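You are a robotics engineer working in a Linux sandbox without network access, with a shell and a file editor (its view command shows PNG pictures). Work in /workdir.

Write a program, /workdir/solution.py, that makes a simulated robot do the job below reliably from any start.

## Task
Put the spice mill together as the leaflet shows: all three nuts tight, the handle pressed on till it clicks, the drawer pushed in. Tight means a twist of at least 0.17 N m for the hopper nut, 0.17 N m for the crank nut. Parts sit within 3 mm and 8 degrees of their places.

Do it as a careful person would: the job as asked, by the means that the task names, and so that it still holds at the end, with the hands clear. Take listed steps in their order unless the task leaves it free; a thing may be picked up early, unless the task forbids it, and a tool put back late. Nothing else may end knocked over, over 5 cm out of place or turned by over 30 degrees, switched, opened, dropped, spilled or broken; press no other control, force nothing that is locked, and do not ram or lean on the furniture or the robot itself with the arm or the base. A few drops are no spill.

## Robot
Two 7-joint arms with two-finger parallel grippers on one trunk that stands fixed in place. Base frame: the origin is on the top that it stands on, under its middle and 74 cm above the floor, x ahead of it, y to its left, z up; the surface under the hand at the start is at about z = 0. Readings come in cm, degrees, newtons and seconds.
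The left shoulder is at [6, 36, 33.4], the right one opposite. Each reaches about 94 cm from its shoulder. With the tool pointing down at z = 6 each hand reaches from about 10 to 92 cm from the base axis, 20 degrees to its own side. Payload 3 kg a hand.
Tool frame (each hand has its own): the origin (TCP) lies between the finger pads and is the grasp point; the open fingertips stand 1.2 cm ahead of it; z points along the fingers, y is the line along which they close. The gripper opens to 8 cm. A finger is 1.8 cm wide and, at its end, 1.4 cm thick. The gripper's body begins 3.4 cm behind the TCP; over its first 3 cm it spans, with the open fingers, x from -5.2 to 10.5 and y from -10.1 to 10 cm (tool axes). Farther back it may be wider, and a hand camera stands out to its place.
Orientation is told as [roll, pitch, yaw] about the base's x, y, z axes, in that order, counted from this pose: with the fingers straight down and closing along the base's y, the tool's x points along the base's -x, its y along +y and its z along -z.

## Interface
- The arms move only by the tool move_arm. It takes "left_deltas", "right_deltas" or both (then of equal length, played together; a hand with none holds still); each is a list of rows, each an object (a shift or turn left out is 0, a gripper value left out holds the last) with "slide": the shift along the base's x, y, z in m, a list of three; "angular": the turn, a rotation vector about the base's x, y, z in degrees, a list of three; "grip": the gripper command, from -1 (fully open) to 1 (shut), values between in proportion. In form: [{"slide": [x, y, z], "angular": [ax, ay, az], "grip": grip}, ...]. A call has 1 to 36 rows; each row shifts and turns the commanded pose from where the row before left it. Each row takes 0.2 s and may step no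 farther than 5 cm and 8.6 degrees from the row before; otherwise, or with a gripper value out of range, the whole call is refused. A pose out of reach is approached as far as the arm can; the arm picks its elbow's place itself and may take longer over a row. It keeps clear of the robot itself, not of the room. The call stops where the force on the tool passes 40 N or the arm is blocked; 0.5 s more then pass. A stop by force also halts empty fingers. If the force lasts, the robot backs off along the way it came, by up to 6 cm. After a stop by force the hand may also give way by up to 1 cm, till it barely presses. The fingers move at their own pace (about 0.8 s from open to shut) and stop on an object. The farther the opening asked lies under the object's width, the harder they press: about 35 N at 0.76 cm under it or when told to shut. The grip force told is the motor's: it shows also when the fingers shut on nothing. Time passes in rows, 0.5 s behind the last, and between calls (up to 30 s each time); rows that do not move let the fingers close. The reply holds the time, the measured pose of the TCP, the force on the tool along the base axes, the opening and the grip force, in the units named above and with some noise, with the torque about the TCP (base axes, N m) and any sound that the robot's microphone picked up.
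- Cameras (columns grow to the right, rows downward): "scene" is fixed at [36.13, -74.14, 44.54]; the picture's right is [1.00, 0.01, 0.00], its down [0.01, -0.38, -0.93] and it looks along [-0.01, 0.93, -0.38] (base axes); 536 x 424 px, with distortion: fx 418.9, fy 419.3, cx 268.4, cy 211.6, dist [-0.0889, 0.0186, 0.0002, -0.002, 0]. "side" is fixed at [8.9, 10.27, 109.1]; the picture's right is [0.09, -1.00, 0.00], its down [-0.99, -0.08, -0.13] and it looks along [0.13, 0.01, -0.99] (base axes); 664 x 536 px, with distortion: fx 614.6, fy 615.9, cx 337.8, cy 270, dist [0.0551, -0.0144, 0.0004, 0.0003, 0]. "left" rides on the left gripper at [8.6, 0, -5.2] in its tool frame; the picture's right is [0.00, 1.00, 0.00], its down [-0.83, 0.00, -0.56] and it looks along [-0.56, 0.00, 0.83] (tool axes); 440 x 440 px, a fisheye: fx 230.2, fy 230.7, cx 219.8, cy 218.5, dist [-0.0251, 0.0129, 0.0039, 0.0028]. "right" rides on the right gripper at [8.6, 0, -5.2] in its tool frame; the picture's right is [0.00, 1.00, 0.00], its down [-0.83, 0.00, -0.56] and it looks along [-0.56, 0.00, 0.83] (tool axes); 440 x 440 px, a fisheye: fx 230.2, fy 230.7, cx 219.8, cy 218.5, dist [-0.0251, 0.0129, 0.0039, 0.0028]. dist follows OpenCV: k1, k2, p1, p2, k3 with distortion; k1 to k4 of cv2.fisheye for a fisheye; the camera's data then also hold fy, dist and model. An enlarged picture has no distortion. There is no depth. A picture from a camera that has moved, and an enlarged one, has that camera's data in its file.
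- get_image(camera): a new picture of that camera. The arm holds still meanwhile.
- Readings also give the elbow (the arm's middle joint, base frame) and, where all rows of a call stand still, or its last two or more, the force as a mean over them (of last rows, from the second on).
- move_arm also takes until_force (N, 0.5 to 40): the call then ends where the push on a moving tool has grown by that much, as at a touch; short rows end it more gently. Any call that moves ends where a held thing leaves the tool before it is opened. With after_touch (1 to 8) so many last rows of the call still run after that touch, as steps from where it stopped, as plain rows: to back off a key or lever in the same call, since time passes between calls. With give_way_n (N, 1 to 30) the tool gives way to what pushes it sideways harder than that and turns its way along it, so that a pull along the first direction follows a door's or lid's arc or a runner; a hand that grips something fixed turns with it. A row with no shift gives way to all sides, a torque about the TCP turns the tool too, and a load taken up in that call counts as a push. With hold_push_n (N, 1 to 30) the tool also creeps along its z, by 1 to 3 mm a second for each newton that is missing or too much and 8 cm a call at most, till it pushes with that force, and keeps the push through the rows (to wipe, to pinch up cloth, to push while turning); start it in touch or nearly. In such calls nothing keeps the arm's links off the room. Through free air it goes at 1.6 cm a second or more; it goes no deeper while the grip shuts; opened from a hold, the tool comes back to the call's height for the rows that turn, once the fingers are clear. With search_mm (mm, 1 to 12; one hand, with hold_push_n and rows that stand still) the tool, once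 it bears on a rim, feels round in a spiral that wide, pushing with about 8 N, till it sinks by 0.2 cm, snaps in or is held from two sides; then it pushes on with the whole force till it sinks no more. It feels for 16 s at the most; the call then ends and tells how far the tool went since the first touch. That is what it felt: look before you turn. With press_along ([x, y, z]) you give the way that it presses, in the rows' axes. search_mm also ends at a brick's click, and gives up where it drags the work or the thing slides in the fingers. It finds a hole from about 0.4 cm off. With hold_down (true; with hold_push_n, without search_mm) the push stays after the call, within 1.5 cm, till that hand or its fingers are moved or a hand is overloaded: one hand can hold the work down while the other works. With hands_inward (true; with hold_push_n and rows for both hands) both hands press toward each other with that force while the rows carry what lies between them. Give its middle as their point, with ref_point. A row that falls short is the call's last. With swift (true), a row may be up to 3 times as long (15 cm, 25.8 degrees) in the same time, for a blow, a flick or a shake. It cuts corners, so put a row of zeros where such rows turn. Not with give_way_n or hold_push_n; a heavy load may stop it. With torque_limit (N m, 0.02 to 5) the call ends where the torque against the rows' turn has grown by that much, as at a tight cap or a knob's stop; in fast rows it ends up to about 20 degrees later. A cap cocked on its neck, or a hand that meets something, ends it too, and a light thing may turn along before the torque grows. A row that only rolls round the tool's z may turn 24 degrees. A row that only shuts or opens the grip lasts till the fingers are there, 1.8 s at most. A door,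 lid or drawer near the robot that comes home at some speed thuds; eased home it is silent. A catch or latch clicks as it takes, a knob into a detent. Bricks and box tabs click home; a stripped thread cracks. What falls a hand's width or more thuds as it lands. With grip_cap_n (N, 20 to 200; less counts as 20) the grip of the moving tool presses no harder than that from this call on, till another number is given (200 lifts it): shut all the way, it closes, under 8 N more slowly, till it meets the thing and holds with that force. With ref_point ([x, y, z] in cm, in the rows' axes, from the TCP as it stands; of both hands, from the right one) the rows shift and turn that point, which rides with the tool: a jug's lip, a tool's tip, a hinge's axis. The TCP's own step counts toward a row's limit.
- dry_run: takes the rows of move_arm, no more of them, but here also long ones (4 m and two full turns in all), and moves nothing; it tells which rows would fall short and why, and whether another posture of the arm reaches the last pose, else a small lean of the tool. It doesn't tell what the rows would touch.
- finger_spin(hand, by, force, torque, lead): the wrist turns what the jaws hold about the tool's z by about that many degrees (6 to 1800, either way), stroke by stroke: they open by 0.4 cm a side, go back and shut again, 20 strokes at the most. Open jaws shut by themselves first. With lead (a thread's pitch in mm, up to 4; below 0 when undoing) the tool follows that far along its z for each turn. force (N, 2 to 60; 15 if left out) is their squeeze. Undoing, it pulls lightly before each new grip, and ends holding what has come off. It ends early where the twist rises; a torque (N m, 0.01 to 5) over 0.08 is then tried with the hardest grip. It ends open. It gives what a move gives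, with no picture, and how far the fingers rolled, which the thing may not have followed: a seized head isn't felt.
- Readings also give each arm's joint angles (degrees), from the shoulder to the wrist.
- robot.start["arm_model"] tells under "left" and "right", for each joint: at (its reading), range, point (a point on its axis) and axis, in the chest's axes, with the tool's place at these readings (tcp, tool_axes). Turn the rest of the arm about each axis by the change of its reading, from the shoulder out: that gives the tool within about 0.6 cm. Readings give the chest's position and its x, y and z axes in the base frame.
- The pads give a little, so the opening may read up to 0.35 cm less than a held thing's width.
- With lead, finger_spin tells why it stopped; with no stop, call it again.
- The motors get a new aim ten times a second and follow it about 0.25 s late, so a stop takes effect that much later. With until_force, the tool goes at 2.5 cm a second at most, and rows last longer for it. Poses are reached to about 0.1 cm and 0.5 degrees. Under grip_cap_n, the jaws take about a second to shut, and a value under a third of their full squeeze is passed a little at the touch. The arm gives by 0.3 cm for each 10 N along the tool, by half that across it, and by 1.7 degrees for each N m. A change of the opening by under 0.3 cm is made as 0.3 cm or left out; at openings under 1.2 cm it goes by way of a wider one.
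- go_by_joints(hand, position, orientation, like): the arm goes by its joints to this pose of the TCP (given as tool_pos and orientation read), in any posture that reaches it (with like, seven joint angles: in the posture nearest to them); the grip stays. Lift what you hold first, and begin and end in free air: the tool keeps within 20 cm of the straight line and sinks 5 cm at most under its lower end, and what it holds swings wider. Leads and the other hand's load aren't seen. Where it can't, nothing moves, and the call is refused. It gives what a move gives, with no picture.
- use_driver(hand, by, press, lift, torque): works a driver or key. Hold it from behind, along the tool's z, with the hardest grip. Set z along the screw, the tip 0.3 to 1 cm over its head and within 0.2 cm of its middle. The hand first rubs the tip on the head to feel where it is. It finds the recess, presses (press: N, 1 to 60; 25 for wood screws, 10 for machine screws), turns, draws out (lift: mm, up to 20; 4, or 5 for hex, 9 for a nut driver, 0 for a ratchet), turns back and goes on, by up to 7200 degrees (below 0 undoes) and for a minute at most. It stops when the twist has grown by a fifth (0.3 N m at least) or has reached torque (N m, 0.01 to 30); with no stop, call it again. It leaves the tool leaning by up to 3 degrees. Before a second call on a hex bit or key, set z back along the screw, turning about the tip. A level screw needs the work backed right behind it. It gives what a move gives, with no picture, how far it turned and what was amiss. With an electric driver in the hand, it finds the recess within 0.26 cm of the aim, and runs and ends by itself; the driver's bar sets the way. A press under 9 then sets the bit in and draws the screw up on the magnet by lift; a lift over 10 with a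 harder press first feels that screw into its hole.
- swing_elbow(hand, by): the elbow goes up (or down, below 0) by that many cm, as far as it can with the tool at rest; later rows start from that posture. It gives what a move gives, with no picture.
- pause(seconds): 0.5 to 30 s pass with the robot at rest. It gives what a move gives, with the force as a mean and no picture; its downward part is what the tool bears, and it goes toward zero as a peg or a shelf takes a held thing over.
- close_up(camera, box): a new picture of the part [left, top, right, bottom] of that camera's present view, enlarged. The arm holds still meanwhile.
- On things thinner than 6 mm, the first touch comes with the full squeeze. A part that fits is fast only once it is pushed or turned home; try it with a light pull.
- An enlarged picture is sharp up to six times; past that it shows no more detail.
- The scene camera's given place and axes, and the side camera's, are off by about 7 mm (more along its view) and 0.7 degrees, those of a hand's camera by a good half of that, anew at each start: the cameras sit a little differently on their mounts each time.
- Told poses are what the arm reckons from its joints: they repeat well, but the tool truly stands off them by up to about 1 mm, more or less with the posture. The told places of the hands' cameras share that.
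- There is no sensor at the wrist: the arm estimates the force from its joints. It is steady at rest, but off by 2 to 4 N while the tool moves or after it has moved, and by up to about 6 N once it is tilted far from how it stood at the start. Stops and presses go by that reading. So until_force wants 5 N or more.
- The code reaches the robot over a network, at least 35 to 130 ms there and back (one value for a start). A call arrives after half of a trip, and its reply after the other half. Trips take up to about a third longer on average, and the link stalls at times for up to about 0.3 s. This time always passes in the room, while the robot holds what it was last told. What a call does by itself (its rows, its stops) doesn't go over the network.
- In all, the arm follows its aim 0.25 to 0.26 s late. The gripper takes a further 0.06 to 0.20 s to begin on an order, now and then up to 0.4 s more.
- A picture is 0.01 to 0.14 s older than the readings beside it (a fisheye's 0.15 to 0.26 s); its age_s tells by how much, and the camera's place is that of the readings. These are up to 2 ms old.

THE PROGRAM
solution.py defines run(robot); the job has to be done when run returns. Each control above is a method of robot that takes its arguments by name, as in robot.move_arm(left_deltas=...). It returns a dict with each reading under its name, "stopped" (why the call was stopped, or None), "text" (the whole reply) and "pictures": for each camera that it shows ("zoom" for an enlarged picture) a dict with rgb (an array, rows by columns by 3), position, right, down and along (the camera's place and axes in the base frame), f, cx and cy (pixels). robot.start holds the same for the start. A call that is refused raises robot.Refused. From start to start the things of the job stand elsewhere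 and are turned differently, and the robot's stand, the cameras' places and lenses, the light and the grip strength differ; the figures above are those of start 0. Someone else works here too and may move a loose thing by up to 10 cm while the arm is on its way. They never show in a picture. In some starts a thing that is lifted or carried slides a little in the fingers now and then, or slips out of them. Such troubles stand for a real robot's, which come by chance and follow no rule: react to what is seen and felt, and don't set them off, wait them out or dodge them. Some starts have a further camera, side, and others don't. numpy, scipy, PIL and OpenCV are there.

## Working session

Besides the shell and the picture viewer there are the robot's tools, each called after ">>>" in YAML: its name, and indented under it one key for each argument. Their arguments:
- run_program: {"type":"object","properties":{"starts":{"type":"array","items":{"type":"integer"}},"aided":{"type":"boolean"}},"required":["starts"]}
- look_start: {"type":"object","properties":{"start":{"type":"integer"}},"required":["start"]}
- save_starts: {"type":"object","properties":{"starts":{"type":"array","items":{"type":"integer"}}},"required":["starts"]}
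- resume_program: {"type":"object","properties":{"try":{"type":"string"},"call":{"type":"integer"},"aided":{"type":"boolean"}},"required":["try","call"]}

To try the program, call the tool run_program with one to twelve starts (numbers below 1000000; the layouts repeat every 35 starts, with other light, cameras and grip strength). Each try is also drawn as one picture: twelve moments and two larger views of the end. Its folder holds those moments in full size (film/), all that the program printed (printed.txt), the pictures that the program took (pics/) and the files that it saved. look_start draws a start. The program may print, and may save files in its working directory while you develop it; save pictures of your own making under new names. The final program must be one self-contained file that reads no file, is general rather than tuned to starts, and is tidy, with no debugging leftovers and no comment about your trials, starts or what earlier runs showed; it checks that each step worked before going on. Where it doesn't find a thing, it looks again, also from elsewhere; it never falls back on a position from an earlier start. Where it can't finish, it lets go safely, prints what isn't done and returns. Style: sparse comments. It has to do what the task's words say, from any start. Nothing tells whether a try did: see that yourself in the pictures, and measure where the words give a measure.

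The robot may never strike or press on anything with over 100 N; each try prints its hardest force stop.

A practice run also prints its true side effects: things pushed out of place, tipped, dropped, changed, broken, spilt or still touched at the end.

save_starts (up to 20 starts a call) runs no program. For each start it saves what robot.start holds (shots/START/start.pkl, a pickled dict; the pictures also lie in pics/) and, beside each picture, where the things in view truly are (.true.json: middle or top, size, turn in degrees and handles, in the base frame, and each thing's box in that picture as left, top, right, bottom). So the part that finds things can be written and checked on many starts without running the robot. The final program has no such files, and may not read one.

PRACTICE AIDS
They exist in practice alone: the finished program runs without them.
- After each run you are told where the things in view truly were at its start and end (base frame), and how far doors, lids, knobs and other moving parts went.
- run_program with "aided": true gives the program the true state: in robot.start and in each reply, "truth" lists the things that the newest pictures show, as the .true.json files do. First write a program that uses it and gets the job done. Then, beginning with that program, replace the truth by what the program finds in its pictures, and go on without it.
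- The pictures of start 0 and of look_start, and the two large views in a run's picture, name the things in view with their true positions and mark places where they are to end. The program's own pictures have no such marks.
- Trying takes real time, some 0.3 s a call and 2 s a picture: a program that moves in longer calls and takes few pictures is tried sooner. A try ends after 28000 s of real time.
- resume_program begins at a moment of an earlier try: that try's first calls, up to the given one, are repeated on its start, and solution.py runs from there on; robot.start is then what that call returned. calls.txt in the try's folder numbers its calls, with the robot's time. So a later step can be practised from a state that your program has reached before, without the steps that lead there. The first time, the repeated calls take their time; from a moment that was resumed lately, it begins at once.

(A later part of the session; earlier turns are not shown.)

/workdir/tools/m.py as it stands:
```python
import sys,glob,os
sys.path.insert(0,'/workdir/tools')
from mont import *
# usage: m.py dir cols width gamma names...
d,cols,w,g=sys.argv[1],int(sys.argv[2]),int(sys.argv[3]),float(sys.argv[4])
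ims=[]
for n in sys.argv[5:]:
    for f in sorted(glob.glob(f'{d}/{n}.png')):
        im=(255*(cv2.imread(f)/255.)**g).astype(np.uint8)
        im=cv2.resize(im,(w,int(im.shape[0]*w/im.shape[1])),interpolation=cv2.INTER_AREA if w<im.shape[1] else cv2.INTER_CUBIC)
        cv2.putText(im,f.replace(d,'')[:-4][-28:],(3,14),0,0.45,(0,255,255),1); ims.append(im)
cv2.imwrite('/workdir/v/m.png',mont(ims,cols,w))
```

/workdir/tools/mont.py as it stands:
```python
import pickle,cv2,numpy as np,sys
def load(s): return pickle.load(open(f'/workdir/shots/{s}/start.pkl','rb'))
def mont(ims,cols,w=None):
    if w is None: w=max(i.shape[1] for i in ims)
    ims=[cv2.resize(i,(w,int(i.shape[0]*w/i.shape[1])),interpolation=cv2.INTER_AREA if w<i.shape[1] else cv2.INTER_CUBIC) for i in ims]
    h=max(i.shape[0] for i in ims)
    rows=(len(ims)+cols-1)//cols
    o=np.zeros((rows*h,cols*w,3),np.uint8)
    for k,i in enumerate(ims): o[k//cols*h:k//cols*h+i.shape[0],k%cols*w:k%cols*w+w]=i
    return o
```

```bash
cd /workdir; cat src/e_robot.py
```

```text
# ---------------------------------------------------------------- the robot

CAMERA = frame((8.6, 0, -5.2), unit(np.array([[0, 1, 0], [-0.827, 0, -0.562], [-0.562, 0, 0.827]])).T)


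def opening(width):
    return float(np.clip(1 - width / 4, -1, 1))


class Hand:
    def __init__(self, cell, name):
        start = cell.robot.start
        self.cell, self.name = cell, name
        self.arm = Kinematics(start['arm_model'][name], np.array(start['chest position']))
        self.mount = np.eye(4)
        self.held, self.grasp, self.span = None, None, 0.0
        self.way_out = []

    def read(self, what):
        return np.array(self.cell.state[f'{self.name}_{what}'], float)

    @property
    def other(self):
        return next(hand for hand in self.cell.hands if hand is not self)

    @property
    def q(self):
        return self.read('joint angles')

    @property
    def width(self):
        return float(self.read('width'))

    @property
    def pose(self):
        roll, pitch, yaw = self.read('orientation')
        return at(*self.read('tool_pos'), yaw, pitch, roll) @ DOWN

    def riders(self, width=None):
        spheres = finger_spheres(self.width if width is None else width)
        if self.held:
            load = self.held.kind.spheres
            spheres = np.r_[spheres, np.c_[apply(self.grasp, load[:, :3]), load[:, 3]]]
        return spheres

    def room(self, width=None, without=(), alone=False):
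        """This arm's room; alone: as it will be once the other arm is parked."""
        other = self.other
        centres, radii = other.arm.spheres(other.home if alone else other.q, other.riders())
        return Room(self.arm, self.riders(width), self.cell.blocks(without), (centres[0], radii), self.cell)

    def rows(self, T, step=3.0, swing=7.0):
        now = self.pose
        shift, swivel = T[:3, 3] - now[:3, 3], turn_between(now, T)
        count = int(max(norm(shift) / step, norm(swivel) / swing)) + 1
        return [{'slide': list(shift / count / 100), 'angular': list(swivel / count)}] * count

    def move(self, control, **arguments):
        reply = self.cell.call(control, **arguments)
        if self.held and abs(self.width - self.span) > 0.12: log('WIDTH', self.span, self.width)  #D
        if self.held and ('left the tool' in str(reply['stopped']) or self.width < min(0.15, self.span - 0.15)):
            part, self.held = self.held, None
            part.pose = self.pose @ self.grasp
            raise Failed(f'the {part.kind.name} slipped out of the fingers')
        return reply

    def play(self, rows, **options):
        for i in range(0, len(rows), 36):
            reply = self.move('move_arm', **{f'{self.name}_deltas': rows[i:i + 36]}, **options)
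            if reply['stopped']:
                break
        return reply

    def line(self, T, step=3.0, swing=7.0):
        stopped = self.play(self.rows(T, step, swing))['stopped']
        if stopped or norm((self.pose - T)[:3, 3]) > 1:
            raise Failed(f"the {self.name} hand did not get there: {stopped or 'out of reach'}")

    def touch(self, T, step, force):
        """Goes toward T and tells whether it met something on the way."""
        return bool(self.play(self.rows(T, step), until_force=force)['stopped'])

    def settle(self, T):
        """Goes to T and takes up what friction in the joints leaves over."""
        self.line(T, 2.0)
        for _ in range(4):
            now = self.pose
            if alike(now, T, 0.05, 0.4):
                break
            self.line(blend(now, T, 0.6))

    def grip(self, width, **options):
        return self.play([{'grip': opening(width)}], **options)

    def hop(self, q, T=None):
        T = self.arm.tool(q) if T is None else T
        angles = Rotation.from_matrix((T @ DOWN)[:3, :3]).as_euler('xyz', degrees=True)
        try:
            stopped = self.move('go_by_joints', hand=self.name, position=T[:3, 3].tolist(),
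                                orientation=angles.tolist(), like=q.tolist())['stopped']
        except self.cell.robot.Refused as why:
            log('REFUSED', self.name, why, self.q, q.round(1), self.other.q)  #D
            for share in np.linspace(self.q, q, 5)[1:]:
                self.line(self.arm.tool(share))
        else:
            if stopped:
                raise Failed(f'the {self.name} arm was stopped: {stopped}')

    def travel(self, goal, T=None, without=()):
        """Goes to these joint angles round whatever is in the way."""
        last, self.way_out = self.q, []
        for point in self.room(without=without).path(last, goal):
            count = int(np.abs(point - last)[:6].max() / 60) + 1
            for q in np.linspace(last, point, count + 1)[1:]:
                self.hop(q, T if np.allclose(q, goal) else None)
            last = point
        self.way_out = [self.pose]
        watch(self.cell)  #D

    def back_out(self):
        """Returns to where the last travel ended."""
        while self.way_out:
            self.line(self.way_out.pop(), 1.5)

    @property
    def screens(self):
        screens = [(gripper_mesh(self.width), self.pose)]
        return screens + [(self.held.kind.mesh, self.pose @ self.grasp)] if self.held else screens

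    def picture(self):
        self.cell.come_to_rest()
        return View(self.cell.call('get_image', camera=self.name)['pictures'][self.name], self.mount)

    def zoom(self, points, margin=1.0):
        """An enlarged picture that holds these points."""
        self.cell.come_to_rest()
        wide = self.cell.lenses[self.name]
        local = apply(inv(self.pose @ CAMERA @ self.mount), points)
        uv = wide.pixels(local)
        half = np.ptp(uv, axis=0).max() / 2 + margin * wide.focal[0] / norm(local).min()
        half = int(np.clip(half, wide.size[0] / 12, wide.size[0] * 0.33))
        middle = np.clip((uv.min(0) + uv.max(0)) / 2, half, wide.size - half).astype(int)
        box = [*(middle - half).tolist(), *(middle + half).tolist()]
        return View(self.cell.call('close_up', camera=self.name, box=box)['pictures']['zoom'], self.mount)


class Cell:
    """The robot and what it knows of the table."""

    def __init__(self, robot):
        self.robot, self.state = robot, robot.start
        self.hands = [Hand(self, name) for name in HANDS]
        shoulders = [hand.arm.shoulder for hand in self.hands]
        self.stand, self.margins = stand_blocks(shoulders), margin_blocks(shoulders)
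        self.lenses = {name: View(picture) for name, picture in robot.start['pictures'].items()}
        self.parts, self.sides, self.unseen = {}, {-1: 66, 1: 66}, []
        self.suspect, self.squeeze, self.moving, self.clicks = None, 0.0, False, 0
        for hand in self.hands:
            T = at(38, 46 * np.sign(hand.arm.shoulder[1]), 54) @ DOWN
            postures = hand.arm.postures(T)
            hand.home = postures[(hand.arm.awkwardness(postures) + norm(postures - hand.q) / 300).argmin()]

    @property
    def case(self):
        return self.parts['case']

    @property
    def known(self):
        held = [hand.held for hand in self.hands]
        return [part for part in self.parts.values() if part.pose is not None and part not in held]

    @property
    def loose(self):
        return [part for part in self.parts.values() if part.kind.holds and part.seat is None]

    def place(self, part, pose):
        """Notes a part's pose; the case takes the fitted parts along."""
        part.pose = pose
        for other in self.parts.values() if part.kind is CASE else ():
            if other.seat is not None:
                other.pose = pose @ other.seat

    def call(self, control, **arguments):
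        reply = getattr(self.robot, control)(**arguments)
        if 'left_tool_pos' in reply:
            self.state = reply
        self.moving = control in ('move_arm', 'go_by_joints')
        self.clicks += any('heard' in line and ('snap' in line or 'click' in line) for line in reply['text'].splitlines())
        dbg_call(self, control, arguments, reply)  #D
        return reply

    def come_to_rest(self):
        """Pictures are older than the readings beside them, so the arm has to have stood still for a moment."""
        if self.moving:
            self.call('pause', seconds=0.5)

    def blocks(self, without=()):
        """The things on the table, the wall behind it, and the sides, of which no more is free than the parts need."""
        for side in (-1, 1):
            self.sides[side] = max([self.sides[side]] + [side * part.middle[1] + 14 for part in self.known])
        walls = [slab(50, 150, 0, 150, x=123.5)] + [slab(150, 50, 0, 150, y=side * (y + 50)) for side, y in self.sides.items()]
        return walls + self.unseen + [blk for part in self.known if part not in without for blk in part.blocks]
```

```bash
cd /workdir; ls runs/050_start67 | sed -n '80,100p'; python3 tools/m.py runs/050_start67 3 480 1 'd026*' 'd034*' 'd036*' 'd038*' 'd039*' 'd037*'; cat src/h_steps.py
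```

```text
d038_sight_case.pkl
d038_sight_case.png
d039_seat_drawer.pkl
d039_seat_drawer.png
film
film.png
log.txt
pics
printed.txt
solution.py


# ---------------------------------------------------------------- parts that are set on from above

THREAD, LEAD, CRANK_FOOT = 0.6, 0.1, 14.35


def from_above(base, seat, kind, pitches, high, low=0.0):
    seats = [seat @ at(yaw=yaw) for yaw in range(0, 360, kind.period or 20)]
    return Fitting(base, seats, pitches, [(0, 0, high), (0, 0, low + 0.4)])


def drop_in(cell, part, fitting, near, slack=0.4):
    """Lowers the part on its seat from a height near it, and returns the move with the part still in the hand."""
    move = fetch(cell, part, fitting)
    T = line_up(move, fitting.base, (0, 0, near))
    feel_in(move.hand, shifted(T, (fitting.way[-1][2] - 0.4) * Z), slack)
    return move


def leave(move, base):
    hand, part = move.hand, move.hand.held
    part.seat = inv(hand.cell.case.pose) @ base.pose @ move.goal
    let_go(hand, base.pose @ move.goal, move.width + 0.9, retreat(hand.pose))


def check_seat(hand, part, slack=0.25):
    """Looks whether the part is down on its seat; if not, it counts as loose again."""
    height = offset_along(hand, part, Z, 2.5)
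    tlog(hand.cell, part)  #D
    if height > slack:
        part.seat, part.pose = None, shifted(part.pose, (height if np.isfinite(height) else 0.8) * Z)
        raise Failed(f'the {part.kind.name} does not sit in its place')


def fit_spindle(cell, part):
    move = drop_in(cell, part, from_above(cell.case, at(z=BEARING - 0.95), SPINDLE, (0, 20, -20, 70), 5), 1.5)
    leave(move, cell.case)
    check_seat(move.hand, part, 0.4)


def fit_ring(cell, part):
    move = drop_in(cell, part, from_above(cell.case, at(z=6.95), RING, (45,), 10.5, 0.8), 2.3)
    leave(move, cell.case)
    check_seat(move.hand, part, 0.4)


def fit_hopper(cell, part):
    move = drop_in(cell, part, from_above(cell.case, at(z=CASE_TOP), HOPPER, (0, 20), 9), 3.7)
    leave(move, cell.case)
    check_seat(move.hand, part, 0.4)
    cell.case.mesh = MILL.mesh


def fit_collar(cell, part):
    move = drop_in(cell, part, from_above(cell.case, at(z=13.1), COLLAR, (0, 20), 5.5), 3.6)
    leave(move, cell.case)
    check_seat(move.hand, part, 0.4)


def hover(cell, height):
    return go_to_any(cell, [at(*cell.case.pose[:2, 3], height, yaw) @ DOWN for yaw in sorted(range(-180, 180, 30), key=abs)])


def measure_square(hand):
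    """Measures how the spindle's square is turned."""
    spindle = hand.cell.parts['spindle']
    view, screens = hand.zoom(apply(spindle.pose, [8 * Z, 11 * Z]), 0.6), screens_for(hand, spindle)
    score, pose = max((refine([view], SPINDLE.mesh, spindle.pose @ at(yaw=yaw), (0.05, 0.05, 0.05, 0, 0, 10), 0.15, screens)
                       for yaw in range(0, 90, 15)), key=best)
    log('square', round(score, 2), round(yaw_of(inv(spindle.pose) @ pose), 1))  #D
    dbg('square', view, [(SPINDLE.mesh, pose)], screens)  #D
    spindle.seat = spindle.seat @ at(yaw=yaw_of(inv(spindle.pose) @ pose))
    spindle.pose = hand.cell.case.pose @ spindle.seat


def empty_hands(cell):
    for hand in cell.hands:
        if hand.held:
            set_down(hand)


def fit_crank(cell, part):
    empty_hands(cell)
    measure_square(hover(cell, 21))
    square = at(z=CRANK_FOOT, yaw=yaw_of(cell.parts['spindle'].seat))
    fitting = from_above(cell.case, square, SPINDLE, (0,), 4)
    leave(drop_in(cell, part, fitting, 2.3), cell.case)
    tlog(cell, part)  #D
    try:
        measure_crank(hover(cell, 22))
    except Failed:
        part.seat = None
        raise


def fit_handle(cell, part):
    crank = cell.parts['crank']
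    if part.tried and abs(measure_crank(hover(cell, 22))) > 15:
        empty_hands(cell)
        point_crank(cell, crank)
    move = fetch(cell, part, from_above(crank, at(STUD_X, 0, 0.78), HANDLE, (0, 20, 50, 70, 80, 90), 4, 1.0))
    hand, clicks = move.hand, cell.clicks
    T = line_up(move, crank, (0, 0, 2.0))
    peck_in(hand, shifted(T, 0.7 * Z), -Z, lifted([(0, 0), *circle(0.22, count=6), *circle(0.42, count=8)], 0), 0.35)
    for push in (15, 21, 28):
        if cell.clicks == clicks and (hand.pose - T)[2, 3] > -1:
            hand.play([{}] * 12, hold_push_n=push, press_along=[0, 0, -1])
            log('pressed', push, round((hand.pose - T)[2, 3], 2), brief(cell.state, hand.name))  #D
    if cell.clicks == clicks:
        raise Failed('the handle does not click')
    leave(move, crank)
    offset_along(hand, part, Z, 2)  #D
    tlog(cell, part, crank)  #D


# ---------------------------------------------------------------- nuts

def set_nut(cell, part, seat):
    """Sets a nut on the start of its thread."""
    move = drop_in(cell, part, from_above(cell.case, seat, part.kind, (0,), 4, THREAD), 1.9, 0.22)
    leave(move, cell.case)
    part.to_turn = 360 * THREAD / LEAD
    check_seat(move.hand, part, THREAD + 0.4)


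def roll(angle, step):
    count = int(abs(angle) / step - 1e-6) + 1
    return [{'angular': [0, 0, angle / count]}] * count


def plan_strokes(room, centre, swing):
    """The best turn of the tool for strokes about this centre, as (cost, pose, posture above it, swing), or None."""
    plans = []
    for yaw in range(0, 360, 15):
        T = at(*centre, yaw) @ DOWN
        plan = room.follow([shifted(T, 5 * Z), T, T @ at(yaw=-swing), T @ at(yaw=swing)])
        if plan:
            plans.append((plan[0], T, plan[1][0], swing))
    return min(plans, key=best, default=None)


def nut_centre(nut):
    return nut.pose[:3, 3] + (1.7 if nut.kind is CAP else 1.5) * Z


def choose_turner(cell, nut):
    """The hand that turns this nut best, and its plan of strokes."""
    for swing in (45, 30, 20):
        plans = [(hand, plan_strokes(hand.room(3.4, (nut,), alone=True), nut_centre(nut), swing)) for hand in cell.hands]
        plans = [(plan[0] + norm(plan[2] - hand.q) / 100, hand, plan) for hand, plan in plans if plan]
        if plans:
            return min(plans, key=best)[1:]
    raise Failed(f'no way to turn the {nut.kind.name}')


def over_nut(hand, strokes):
    hand.grip(3.4)
    hand.travel(strokes[2], shifted(strokes[1], 5 * Z))


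def run_down(hand, nut, centre, swing):
    """Turns a nut in strokes about the tool's pose centre; tells whether it stands, with the pads slipping round it."""

    def rolled():
        return swing - wrap(yaw_of(hand.pose) - yaw_of(centre))

    def stroke(grip, angle, step, **options):
        if rolled() > 5:
            hand.play([{'grip': opening(3.4)}] + roll(rolled(), 22))
        rows = hand.rows(blend(hand.pose, middle @ at(yaw=-swing), 0.7))
        return hand.play(rows + [{'grip': grip}] + roll(-angle, step), **options)

    def twists(grip):
        stroke(grip, 5, 5)
        felt = [hand.read('moment')[2]]
        widths = [hand.width]  #D
        while rolled() < min(2 * swing, 60) - 3 and hand.width > 1.8:
            felt.append(hand.play(roll(-5, 5))[f'{hand.name}_moment'][2])
            widths.append(hand.width)  #D
        log('twists', np.round(felt, 2), np.mean(felt).round(2), widths)  #D
        return np.clip(felt, np.median(felt) - 0.12, np.median(felt) + 0.12).mean()

    # The twist reads noisily and the crank nut's joint is soft, so it has to be felt over several strokes.
    middle, firm = centre, 0
    for _ in range(14):
        while nut.to_turn > -20:
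            stroke(1, min(2 * swing, nut.to_turn + 30), 15, torque_limit=0.7)
            nut.to_turn -= max(rolled() - 3, 10)
            log('stroke', round(nut.to_turn), brief(hand.cell.state, hand.name))  #D
            if hand.width < 1.8:
                return False
            middle = shifted(centre, 0.5 * (hand.pose - centre)[:3, 3] * (1, 1, 0))
        idle = twists(opening(3.4))
        twist = twists(1) - idle
        firm = firm + 1 if twist > 0.09 else max(firm - 1, 0)
        if hand.width < 1.8 or firm == (3 if nut.kind is CAP else 2):
            return hand.width > 1.8
        nut.to_turn = 60 if twist < 0.06 else 20
    return False


def screw(hand, nut, strokes):
    over_nut(hand, strokes)
    sight(hand, hand.cell.case)
    middle = frame(nut_centre(nut), strokes[1][:3, :3])
    hand.settle(shifted(middle, 2.5 * Z))
    if hand.touch(middle, 0.5, 10) and norm((hand.pose - middle)[:3, 3]) > 0.5:
        raise Failed(f'the fingers met something at the {nut.kind.name}')
    tight = run_down(hand, nut, middle, strokes[3])
    hand.grip(3.4)
    hand.line(back(hand.pose, 5))
    hand.way_out = []
    sight(hand, hand.cell.case)
    height = offset_along(hand, nut, Z, 1.2)
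    tlog(hand.cell, nut)  #D
    if height == np.inf:
        nut.seat = None
    if not tight or height > 0.3:
        raise Failed(f'the {nut.kind.name} is not tight on its seat')


def fit_hopper_nut(cell, part):
    if part.seat is None:
        taken = [other.seat[0, 3] for other in cell.parts.values() if other.kind is NUT and other.seat is not None]
        set_nut(cell, part, at(-taken[0] if taken else STUD_X, 0, 9.1))
    hand, strokes = choose_turner(cell, part)
    park(hand.other)
    screw(hand, part, strokes)


def plan_stop(cell, cap):
    """Poses for one hand to stand in the crank's way while the other turns the crank nut."""
    crank, stops = cell.parts['crank'], []
    for hand in cell.hands:
        room = hand.room(0, alone=True)
        for yaw, tilt, flip in itertools.product(range(0, 360, 15), (60, 75, 90), (0, 180)):
            T = at(*cap.pose[:2, 3], 0, yaw) @ at(7, 0, 14.1, pitch=tilt) @ at(yaw=flip) @ DOWN
            plan = abs(wrap(yaw - yaw_of(crank.pose))) > 35 and room.follow([back(T, 6), T])
            if plan:
                stops.append((plan[0], hand, T, plan[1]))
    stops.sort(key=best)
    for swing in (45, 30):
        plans = []
        for cost, helper, T, postures in stops[:40]:
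            room = helper.other.room(3.4, (cap,))
            centres, radii = helper.arm.spheres(postures[-1], finger_spheres(0))
            room.other = centres[0], radii
            strokes = plan_strokes(room, nut_centre(cap), swing)
            if strokes:
                plans.append((cost + strokes[0], helper, T, postures[0], strokes))
            if len(plans) == 6:
                break
        if plans:
            return min(plans, key=best)[1:]
    raise Failed('no way to hold the crank')


def fit_crank_nut(cell, part):
    if part.seat is None:
        set_nut(cell, part, at(z=15.15))
    measure_crank(hover(cell, 22))
    helper, T, q, strokes = plan_stop(cell, part)
    log('stop', helper.name, fmt(T @ DOWN), q.round(), strokes[3], fmt(strokes[1] @ DOWN))  #D
    park(helper.other)
    helper.grip(0)
    helper.travel(q, back(T, 6))
    helper.touch(T, 0.5, 10)
    part.to_turn += 90 + (yaw_of(cell.parts['crank'].pose) - heading((T - part.pose)[:3, 3]) - 12) % 360
    screw(helper.other, part, strokes)
    helper.back_out()


def measure_crank(hand):
    """Measures which way the fitted crank points."""
    cell, crank = hand.cell, hand.cell.parts['crank']
    hub = cell.case.pose @ at(z=CRANK_FOOT)
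    view = hand.zoom(apply(hub, lifted(circle(8.5), 1)))
    handle = cell.parts['handle']
    screens = [(mesh, T) for mesh, T in screens_for(hand, crank) if mesh is not HANDLE.mesh]
    mesh = CRANK.mesh if handle.seat is None else CRANK.mesh.joined(HANDLE.mesh, at(STUD_X, 0, 0.75))
    poses = [hub @ at(yaw=yaw, pitch=droop) for yaw in range(0, 360, 4) for droop in (0, 5, 11)]
    found = search(view, mesh, poses, grid(0.2, 0.2), 0.25, screens, 3)
    score, pose = max((refine([view], mesh, T, (0.1, 0.1, 0.1, 2, 2, 4), 0.3, screens) for _, T in found), key=best)
    log('crank', round(score, 2), fmt(inv(hub) @ pose))  #D
    dbg('crank', view, [(mesh, pose)], screens)  #D
    if score < CRANK.sure:
        raise Failed('the crank is not seen on the spindle')
    crank.seat = at(z=CRANK_FOOT, yaw=yaw_of(inv(hub) @ pose))
    if handle.seat is not None:
        handle.seat = crank.seat @ at(STUD_X, 0, 0.75)
    cell.place(cell.case, cell.case.pose)
    return yaw_of(crank.seat)


def point_crank(cell, crank):
    """Swings the crank by its nut, the way that tightens, till it points along the case."""
    hand, strokes = choose_turner(cell, cell.parts['crank nut'])
    _, middle, _, swing = strokes
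    park(hand.other)
    over_nut(hand, strokes)
    for tries in range(5):
        angle = (measure_crank(hand) + 15) % 360 - 15
        tlog(cell, crank, cell.parts['crank nut'], cell.parts['spindle'])  #D
        if abs(angle) < 2 + 0.5 * tries:
            return
        count = int(abs(angle) / 2 / swing) + 1
        for _ in range(count):
            hand.line(middle @ at(yaw=-angle / count / 2), 1.0, 8)
            hand.play([{'grip': 1}] + roll(-angle / count, 8) + [{}, {'grip': opening(3.4)}])
        hand.line(shifted(middle, 5 * Z))
    raise Failed('the crank does not point along the case')
```

View /workdir/v/m.png

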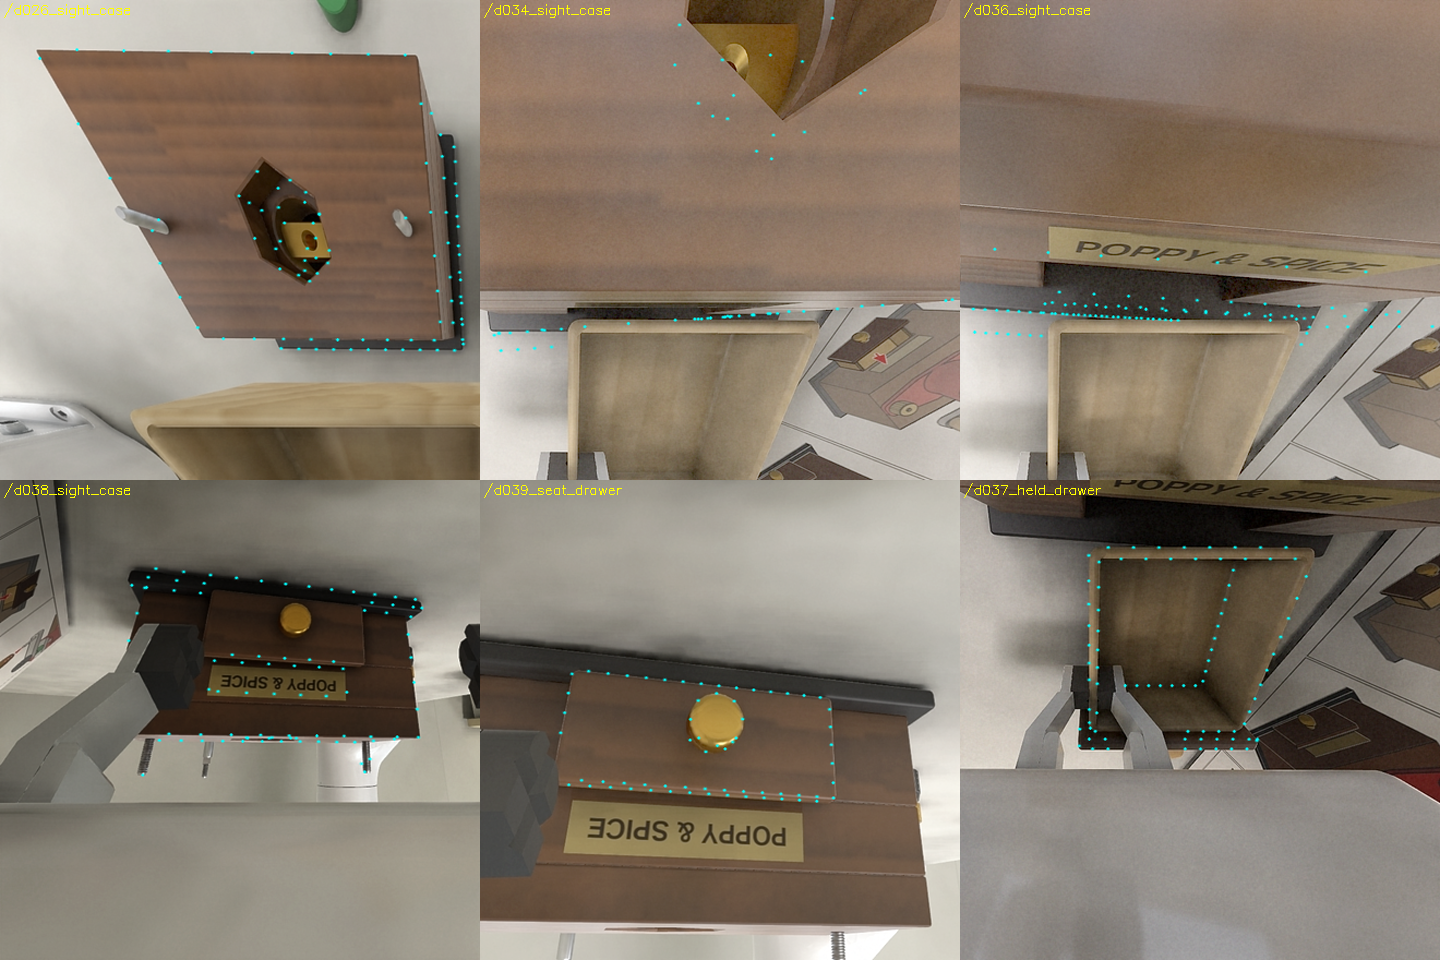

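```bash
cd /workdir; for s in 62 68 57; do echo "== $s"; sed -n '/STEP drawer/,/aligned/p' runs/050_start$s/log.txt | cut -c1-170; done; cat src/k_run.py
```

```text
== 62
[84s #78] STEP drawer pushed in
[84s #78] fit plan drawer left 1.35 0.4 [4.03 2.21 2.64] ypr[-90.  15.   0.]
[88s #82] sight drawer 0.66 [ 14.79 -10.88  -0.  ] ypr[-52.9   0.    0. ] moved [ 0.1   0.04 -0.  ] ypr[0.5 0.  0. ]
[96s #88] gripped pos[18.98, -12.78, 2.61] o[-0.2, 15.0, -142.7] F[2.1, 1.0, 1.7] M[0.05, 0.25, 0.07] w0.38 g36.8
[99s #91] inspect drawer 0.62 change [-0.07  0.07  0.04] ypr[-0.6  0.5  0.2] err 0.2 tilt 0/1
[100s #93] showing 0.412
[100s #94] sight case 0.2 [33.71 -2.84  0.02] ypr[-84.6   0.    0. ] moved [-0.05 -0.89  0.1 ] ypr[0.3 0.  0. ]
[100s #94] FAILED the case is not where it was
[111s #105] found case 0.83 0.84 True [1.  0.9 1. ] RIGHT off 0.1 turned 180 [35. -3.]
[120s #111] inspect drawer 0.72 change [-0.19 -0.03  0.09] ypr[-0.7  0.4  0.4] err 0.3 tilt 0/0
[124s #113] put pos[32.89, -37.92, 2.63] o[-0.3, 15.1, 30.2] F[-0.2, -1.2, 3.6] M[0.13, -0.14, 0.18] w0.38 g37.1
[127s #115] fit plan drawer right 1.32 0.4 [-4.03  2.21  2.64] ypr[-90.  15.   0.]
[137s #123] sight drawer 0.8 [ 36.9  -40.17   0.  ] ypr[120.4   0.    0. ] moved [ 0.13 -0.11  0.  ] ypr[0.4 0.  0. ]
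[143s #126] gripped pos[37.04, -44.79, 2.62] o[0.2, 15.0, 30.5] F[0.6, 0.8, 4.9] M[-0.01, -0.18, -0.16] w0.36 g37.0
[145s #129] inspect drawer 0.73 change [-0.03  0.02  0.05] ypr[0. 0. 0.] err 0.2 tilt 0/0
[152s #133] showing 0.412
[152s #134] sight case 0.69 [34.66 -3.02  0.02] ypr[-85.9   0.    0. ] moved [ 0.05 -0.08  0.02] ypr[-0.2  0.   0. ]
[152s #135] inspect drawer 0.69 change [0.09 0.09 0.06] ypr[-0.3  0.6 -0.2] err 0.2 tilt 0/1
[156s #140] showing 0.524
[157s #142] sight case 0.49 [34.46 -2.66  0.01] ypr[-87.7   0.    0. ] moved [-0.37 -0.18 -0.01] ypr[-1.9  0.   0. ]
[157s #143] inspect drawer 0.67 change [0.1  0.07 0.08] ypr[0. 0. 0.] err 0.2 tilt 0/0
[161s #148] aligned pos[20.78, 0.83, 3.76] o[0.2, 15.2, -177.6] F[0.4, 2.1, 2.8] M[-0.15, 0.03, -0.11] w0.36 g37.2
== 68
[82s #76] STEP drawer pushed in
[82s #76] fit plan drawer right 1.11 0.4 [-4.03  2.21  2.64] ypr[-90.  15.   0.]
[89s #83] sight drawer 0.71 [ 32.79 -21.86  -0.  ] ypr[176.4   0.    0. ] moved [ 0.03 -0.08 -0.  ] ypr[-0.2  0.   0. ]
[98s #89] gripped pos[36.68, -24.35, 2.62] o[0.1, 15.0, 86.6] F[0.7, 0.0, 0.1] M[0.02, -0.14, 0.06] w0.37 g34.9
[100s #92] inspect drawer 0.66 change [-0.09  0.02 -0.12] ypr[0. 0. 0.] err 0.2 tilt 0/0
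[105s #96] showing 0.41
[105s #97] sight case 0.17 [37.26 -2.71  0.  ] ypr[-85.1   0.    0. ] moved [-0.07 -0.8   0.01] ypr[-0.3  0.   0. ]
[105s #97] FAILED the case is not where it was
[116s #108] found case 0.82 0.8 True [1.   0.92 1.  ] RIGHT off 0.0 turned 0 [38. -3.]
[124s #114] inspect drawer 0.68 change [ 0.05  0.02 -0.06] ypr[0. 0. 0.] err 0.1 tilt 0/0
[129s #116] move_arm says ["stopped in row 6 (right hand): the force on the tool changed by as much as was asked; the commanded pose now lies on the row's line, as far al
[129s #116] put pos[37.01, -31.0, 2.62] o[0.0, 15.1, 30.4] F[-0.6, -1.6, -1.1] M[0.01, 0.09, 0.22] w0.37 g34.6
[132s #118] fit plan drawer left 1.3 0.4 [4.03 2.21 2.64] ypr[-90.  15.   0.]
[142s #126] sight drawer 0.78 [ 36.82 -26.43   0.  ] ypr[120.2   0.    0. ] moved [-0.05  0.09  0.  ] ypr[0.2 0.  0. ]
[148s #129] gripped pos[32.86, -24.07, 2.66] o[0.0, 14.9, 30.3] F[-1.1, 0.9, -0.8] M[-0.02, -0.25, -0.1] w0.37 g35.7
[150s #132] inspect drawer 0.79 change [-0.03  0.04 -0.01] ypr[0. 0. 0.] err 0.1 tilt 0/0
[155s #135] showing 0.414
[155s #136] sight case 0.67 [38.12 -3.05 -0.02] ypr[-85.   0.   0.] moved [ 0.34 -0.06 -0.02] ypr[0.2 0.  0. ]
[155s #137] inspect drawer 0.67 change [-0.06 -0.05  0.09] ypr[0. 0. 0.] err 0.1 tilt 0/0
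[158s #139] showing 0.528
[159s #141] sight case 0.59 [38.07 -2.78 -0.02] ypr[-85.2   0.    0. ] moved [-0.27 -0.03 -0.  ] ypr[-0.1  0.   0. ]
[159s #142] inspect drawer 0.7 change [-0.09 -0.02  0.06] ypr[0. 0. 0.] err 0.1 tilt 0/0
[160s #143] aligned pos[25.0, -7.95, 3.78] o[0.0, 14.8, -175.2] F[1.1, -0.7, -1.4] M[0.19, 0.12, -0.1] w0.37 g34.9
== 57
[120s #103] STEP drawer pushed in
[120s #103] fit plan drawer left 1.22 0.4 [4.03 2.21 2.64] ypr[-90.  15.   0.]
[131s #109] MOVED mill drawer 6.0 [39.2, -18.6, 1.9] -99.0 0 [[42.0, -23.0, 8.0], [38.0, -46.0, 54.0]]
[131s #111] sight drawer 0.15 [ 41.2  -18.78  -0.  ] ypr[-99.   0.   0.] moved [ 0.46 -0.68 -0.  ] ypr[1.1 0.  0. ]
[131s #111] FAILED the drawer is not where it was
[142s #122] found case 0.81 0.82 True [1.   0.93 1.  ] RIGHT off 0.1 turned 180 [36.  0.]
[146s #126] found drawer 0.72 0.58 True [1.   0.95 1.  ] FALSE off 6.2 turned 1 [ 36. -18.]
[146s #126] fit plan drawer left 1.62 0.4 [4.03 2.21 2.64] ypr[-90.  15.   0.]
[159s #133] sight drawer 0.65 [ 35.59 -17.97  -0.  ] ypr[-98.5   0.    0. ] moved [-0.23 -0.1  -0.  ] ypr[0.1 0.  0. ]
[166s #137] gripped pos[37.18, -22.31, 2.63] o[-0.3, 14.9, 171.4] F[0.5, 0.4, -0.2] M[0.0, 0.06, 0.2] w0.34 g43.1
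[169s #140] inspect drawer 0.62 change [-0.    0.03 -0.07] ypr[0. 0. 0.] err 0.1 tilt 0/0
[174s #144] showing 0.418
[174s #145] sight case 0.62 [35.67  0.53 -0.02] ypr[-95.4   0.    0. ] moved [-0.06 -0.15 -0.02] ypr[0.3 0.  0. ]
[174s #146] inspect drawer 0.66 change [-0.03  0.06 -0.04] ypr[-0.1  0.5  0. ] err 0.1 tilt 0/1
[176s #148] showing 0.524
[177s #150] sight case 0.55 [35.69  0.53  0.02] ypr[-95.6   0.    0. ] moved [0.01 0.02 0.03] ypr[-0.2  0.   0. ]
[177s #151] inspect drawer 0.65 change [-0.05  0.01 -0.03] ypr[0. 0. 0.] err 0.2 tilt 0/0
[178s #152] aligned pos[21.86, -2.18, 3.77] o[-0.3, 14.8, 174.5] F[-0.1, -0.6, -0.1] M[0.18, -0.05, 0.21] w0.34 g43.5


# ---------------------------------------------------------------- the job

STEPS = [
    ('room round the case', 'case', make_room),
    ('spindle in its bearing', 'spindle', fit_spindle),
    ('burr ring in its pocket', 'burr ring', fit_ring),
    ('hopper on the case', 'hopper', fit_hopper),
    ('first hopper nut tight', 'hopper nut', fit_hopper_nut),
    ('second hopper nut tight', 'hopper nut 2', fit_hopper_nut),
    ('collar on the spindle', 'collar', fit_collar),
    ('crank on the square', 'crank', fit_crank),
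    ('crank nut tight', 'crank nut', fit_crank_nut),
    ('crank along the case', 'crank', point_crank),
    ('handle pressed on', 'handle', fit_handle),
    ('crank still along the case', 'crank', point_crank),
    ('drawer pushed in', 'drawer', fit_drawer),
]


def withdraw(cell):
    """Takes both hands out of the work, opening the fingers if they hold no loose part."""
    for hand in cell.hands:
        with contextlib.suppress(Failed):
            if hand.way_out and not hand.held and hand.width > 0.5:
                hand.grip(min(hand.width + 1, 8))
            hand.back_out()


def recover(cell, tries):
    withdraw(cell)
    holder = next((hand for hand in cell.hands if hand.held), None)
    if holder and tries % 2 == 0:
        set_down(holder)
    find_again(cell)


def carry_out(cell, part, step):
    for tries in range(12):
        try:
            if tries:
                recover(cell, tries)
            return step(cell, part)
        except Failed as why:
            print(f'trying again: {why}')
            log('FAILED', why)  #D
    raise Failed('too many tries')


def clear_away(cell):
    withdraw(cell)
    for hand in cell.hands:
        with contextlib.suppress(Failed):
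            if hand.held:
                set_down(hand)
            park(hand)


def assemble(cell, steps):
    while steps:
        _, name, step = steps[0]
        log('STEP', steps[0][0])  #D
        carry_out(cell, cell.parts[name], step)
        steps.pop(0)
        checkpoint(cell, str(len(STEPS) - len(steps)))  #D


def run(robot):
    cell, steps = Cell(robot), list(STEPS)
    try:
        survey(cell)
        assemble(cell, steps)
    except Failed as why:
        print(f'stopping: {why}')
    clear_away(cell)
    print('not done: ' + ', '.join(title for title, _, _ in steps) if steps else 'the spice mill is together')
```

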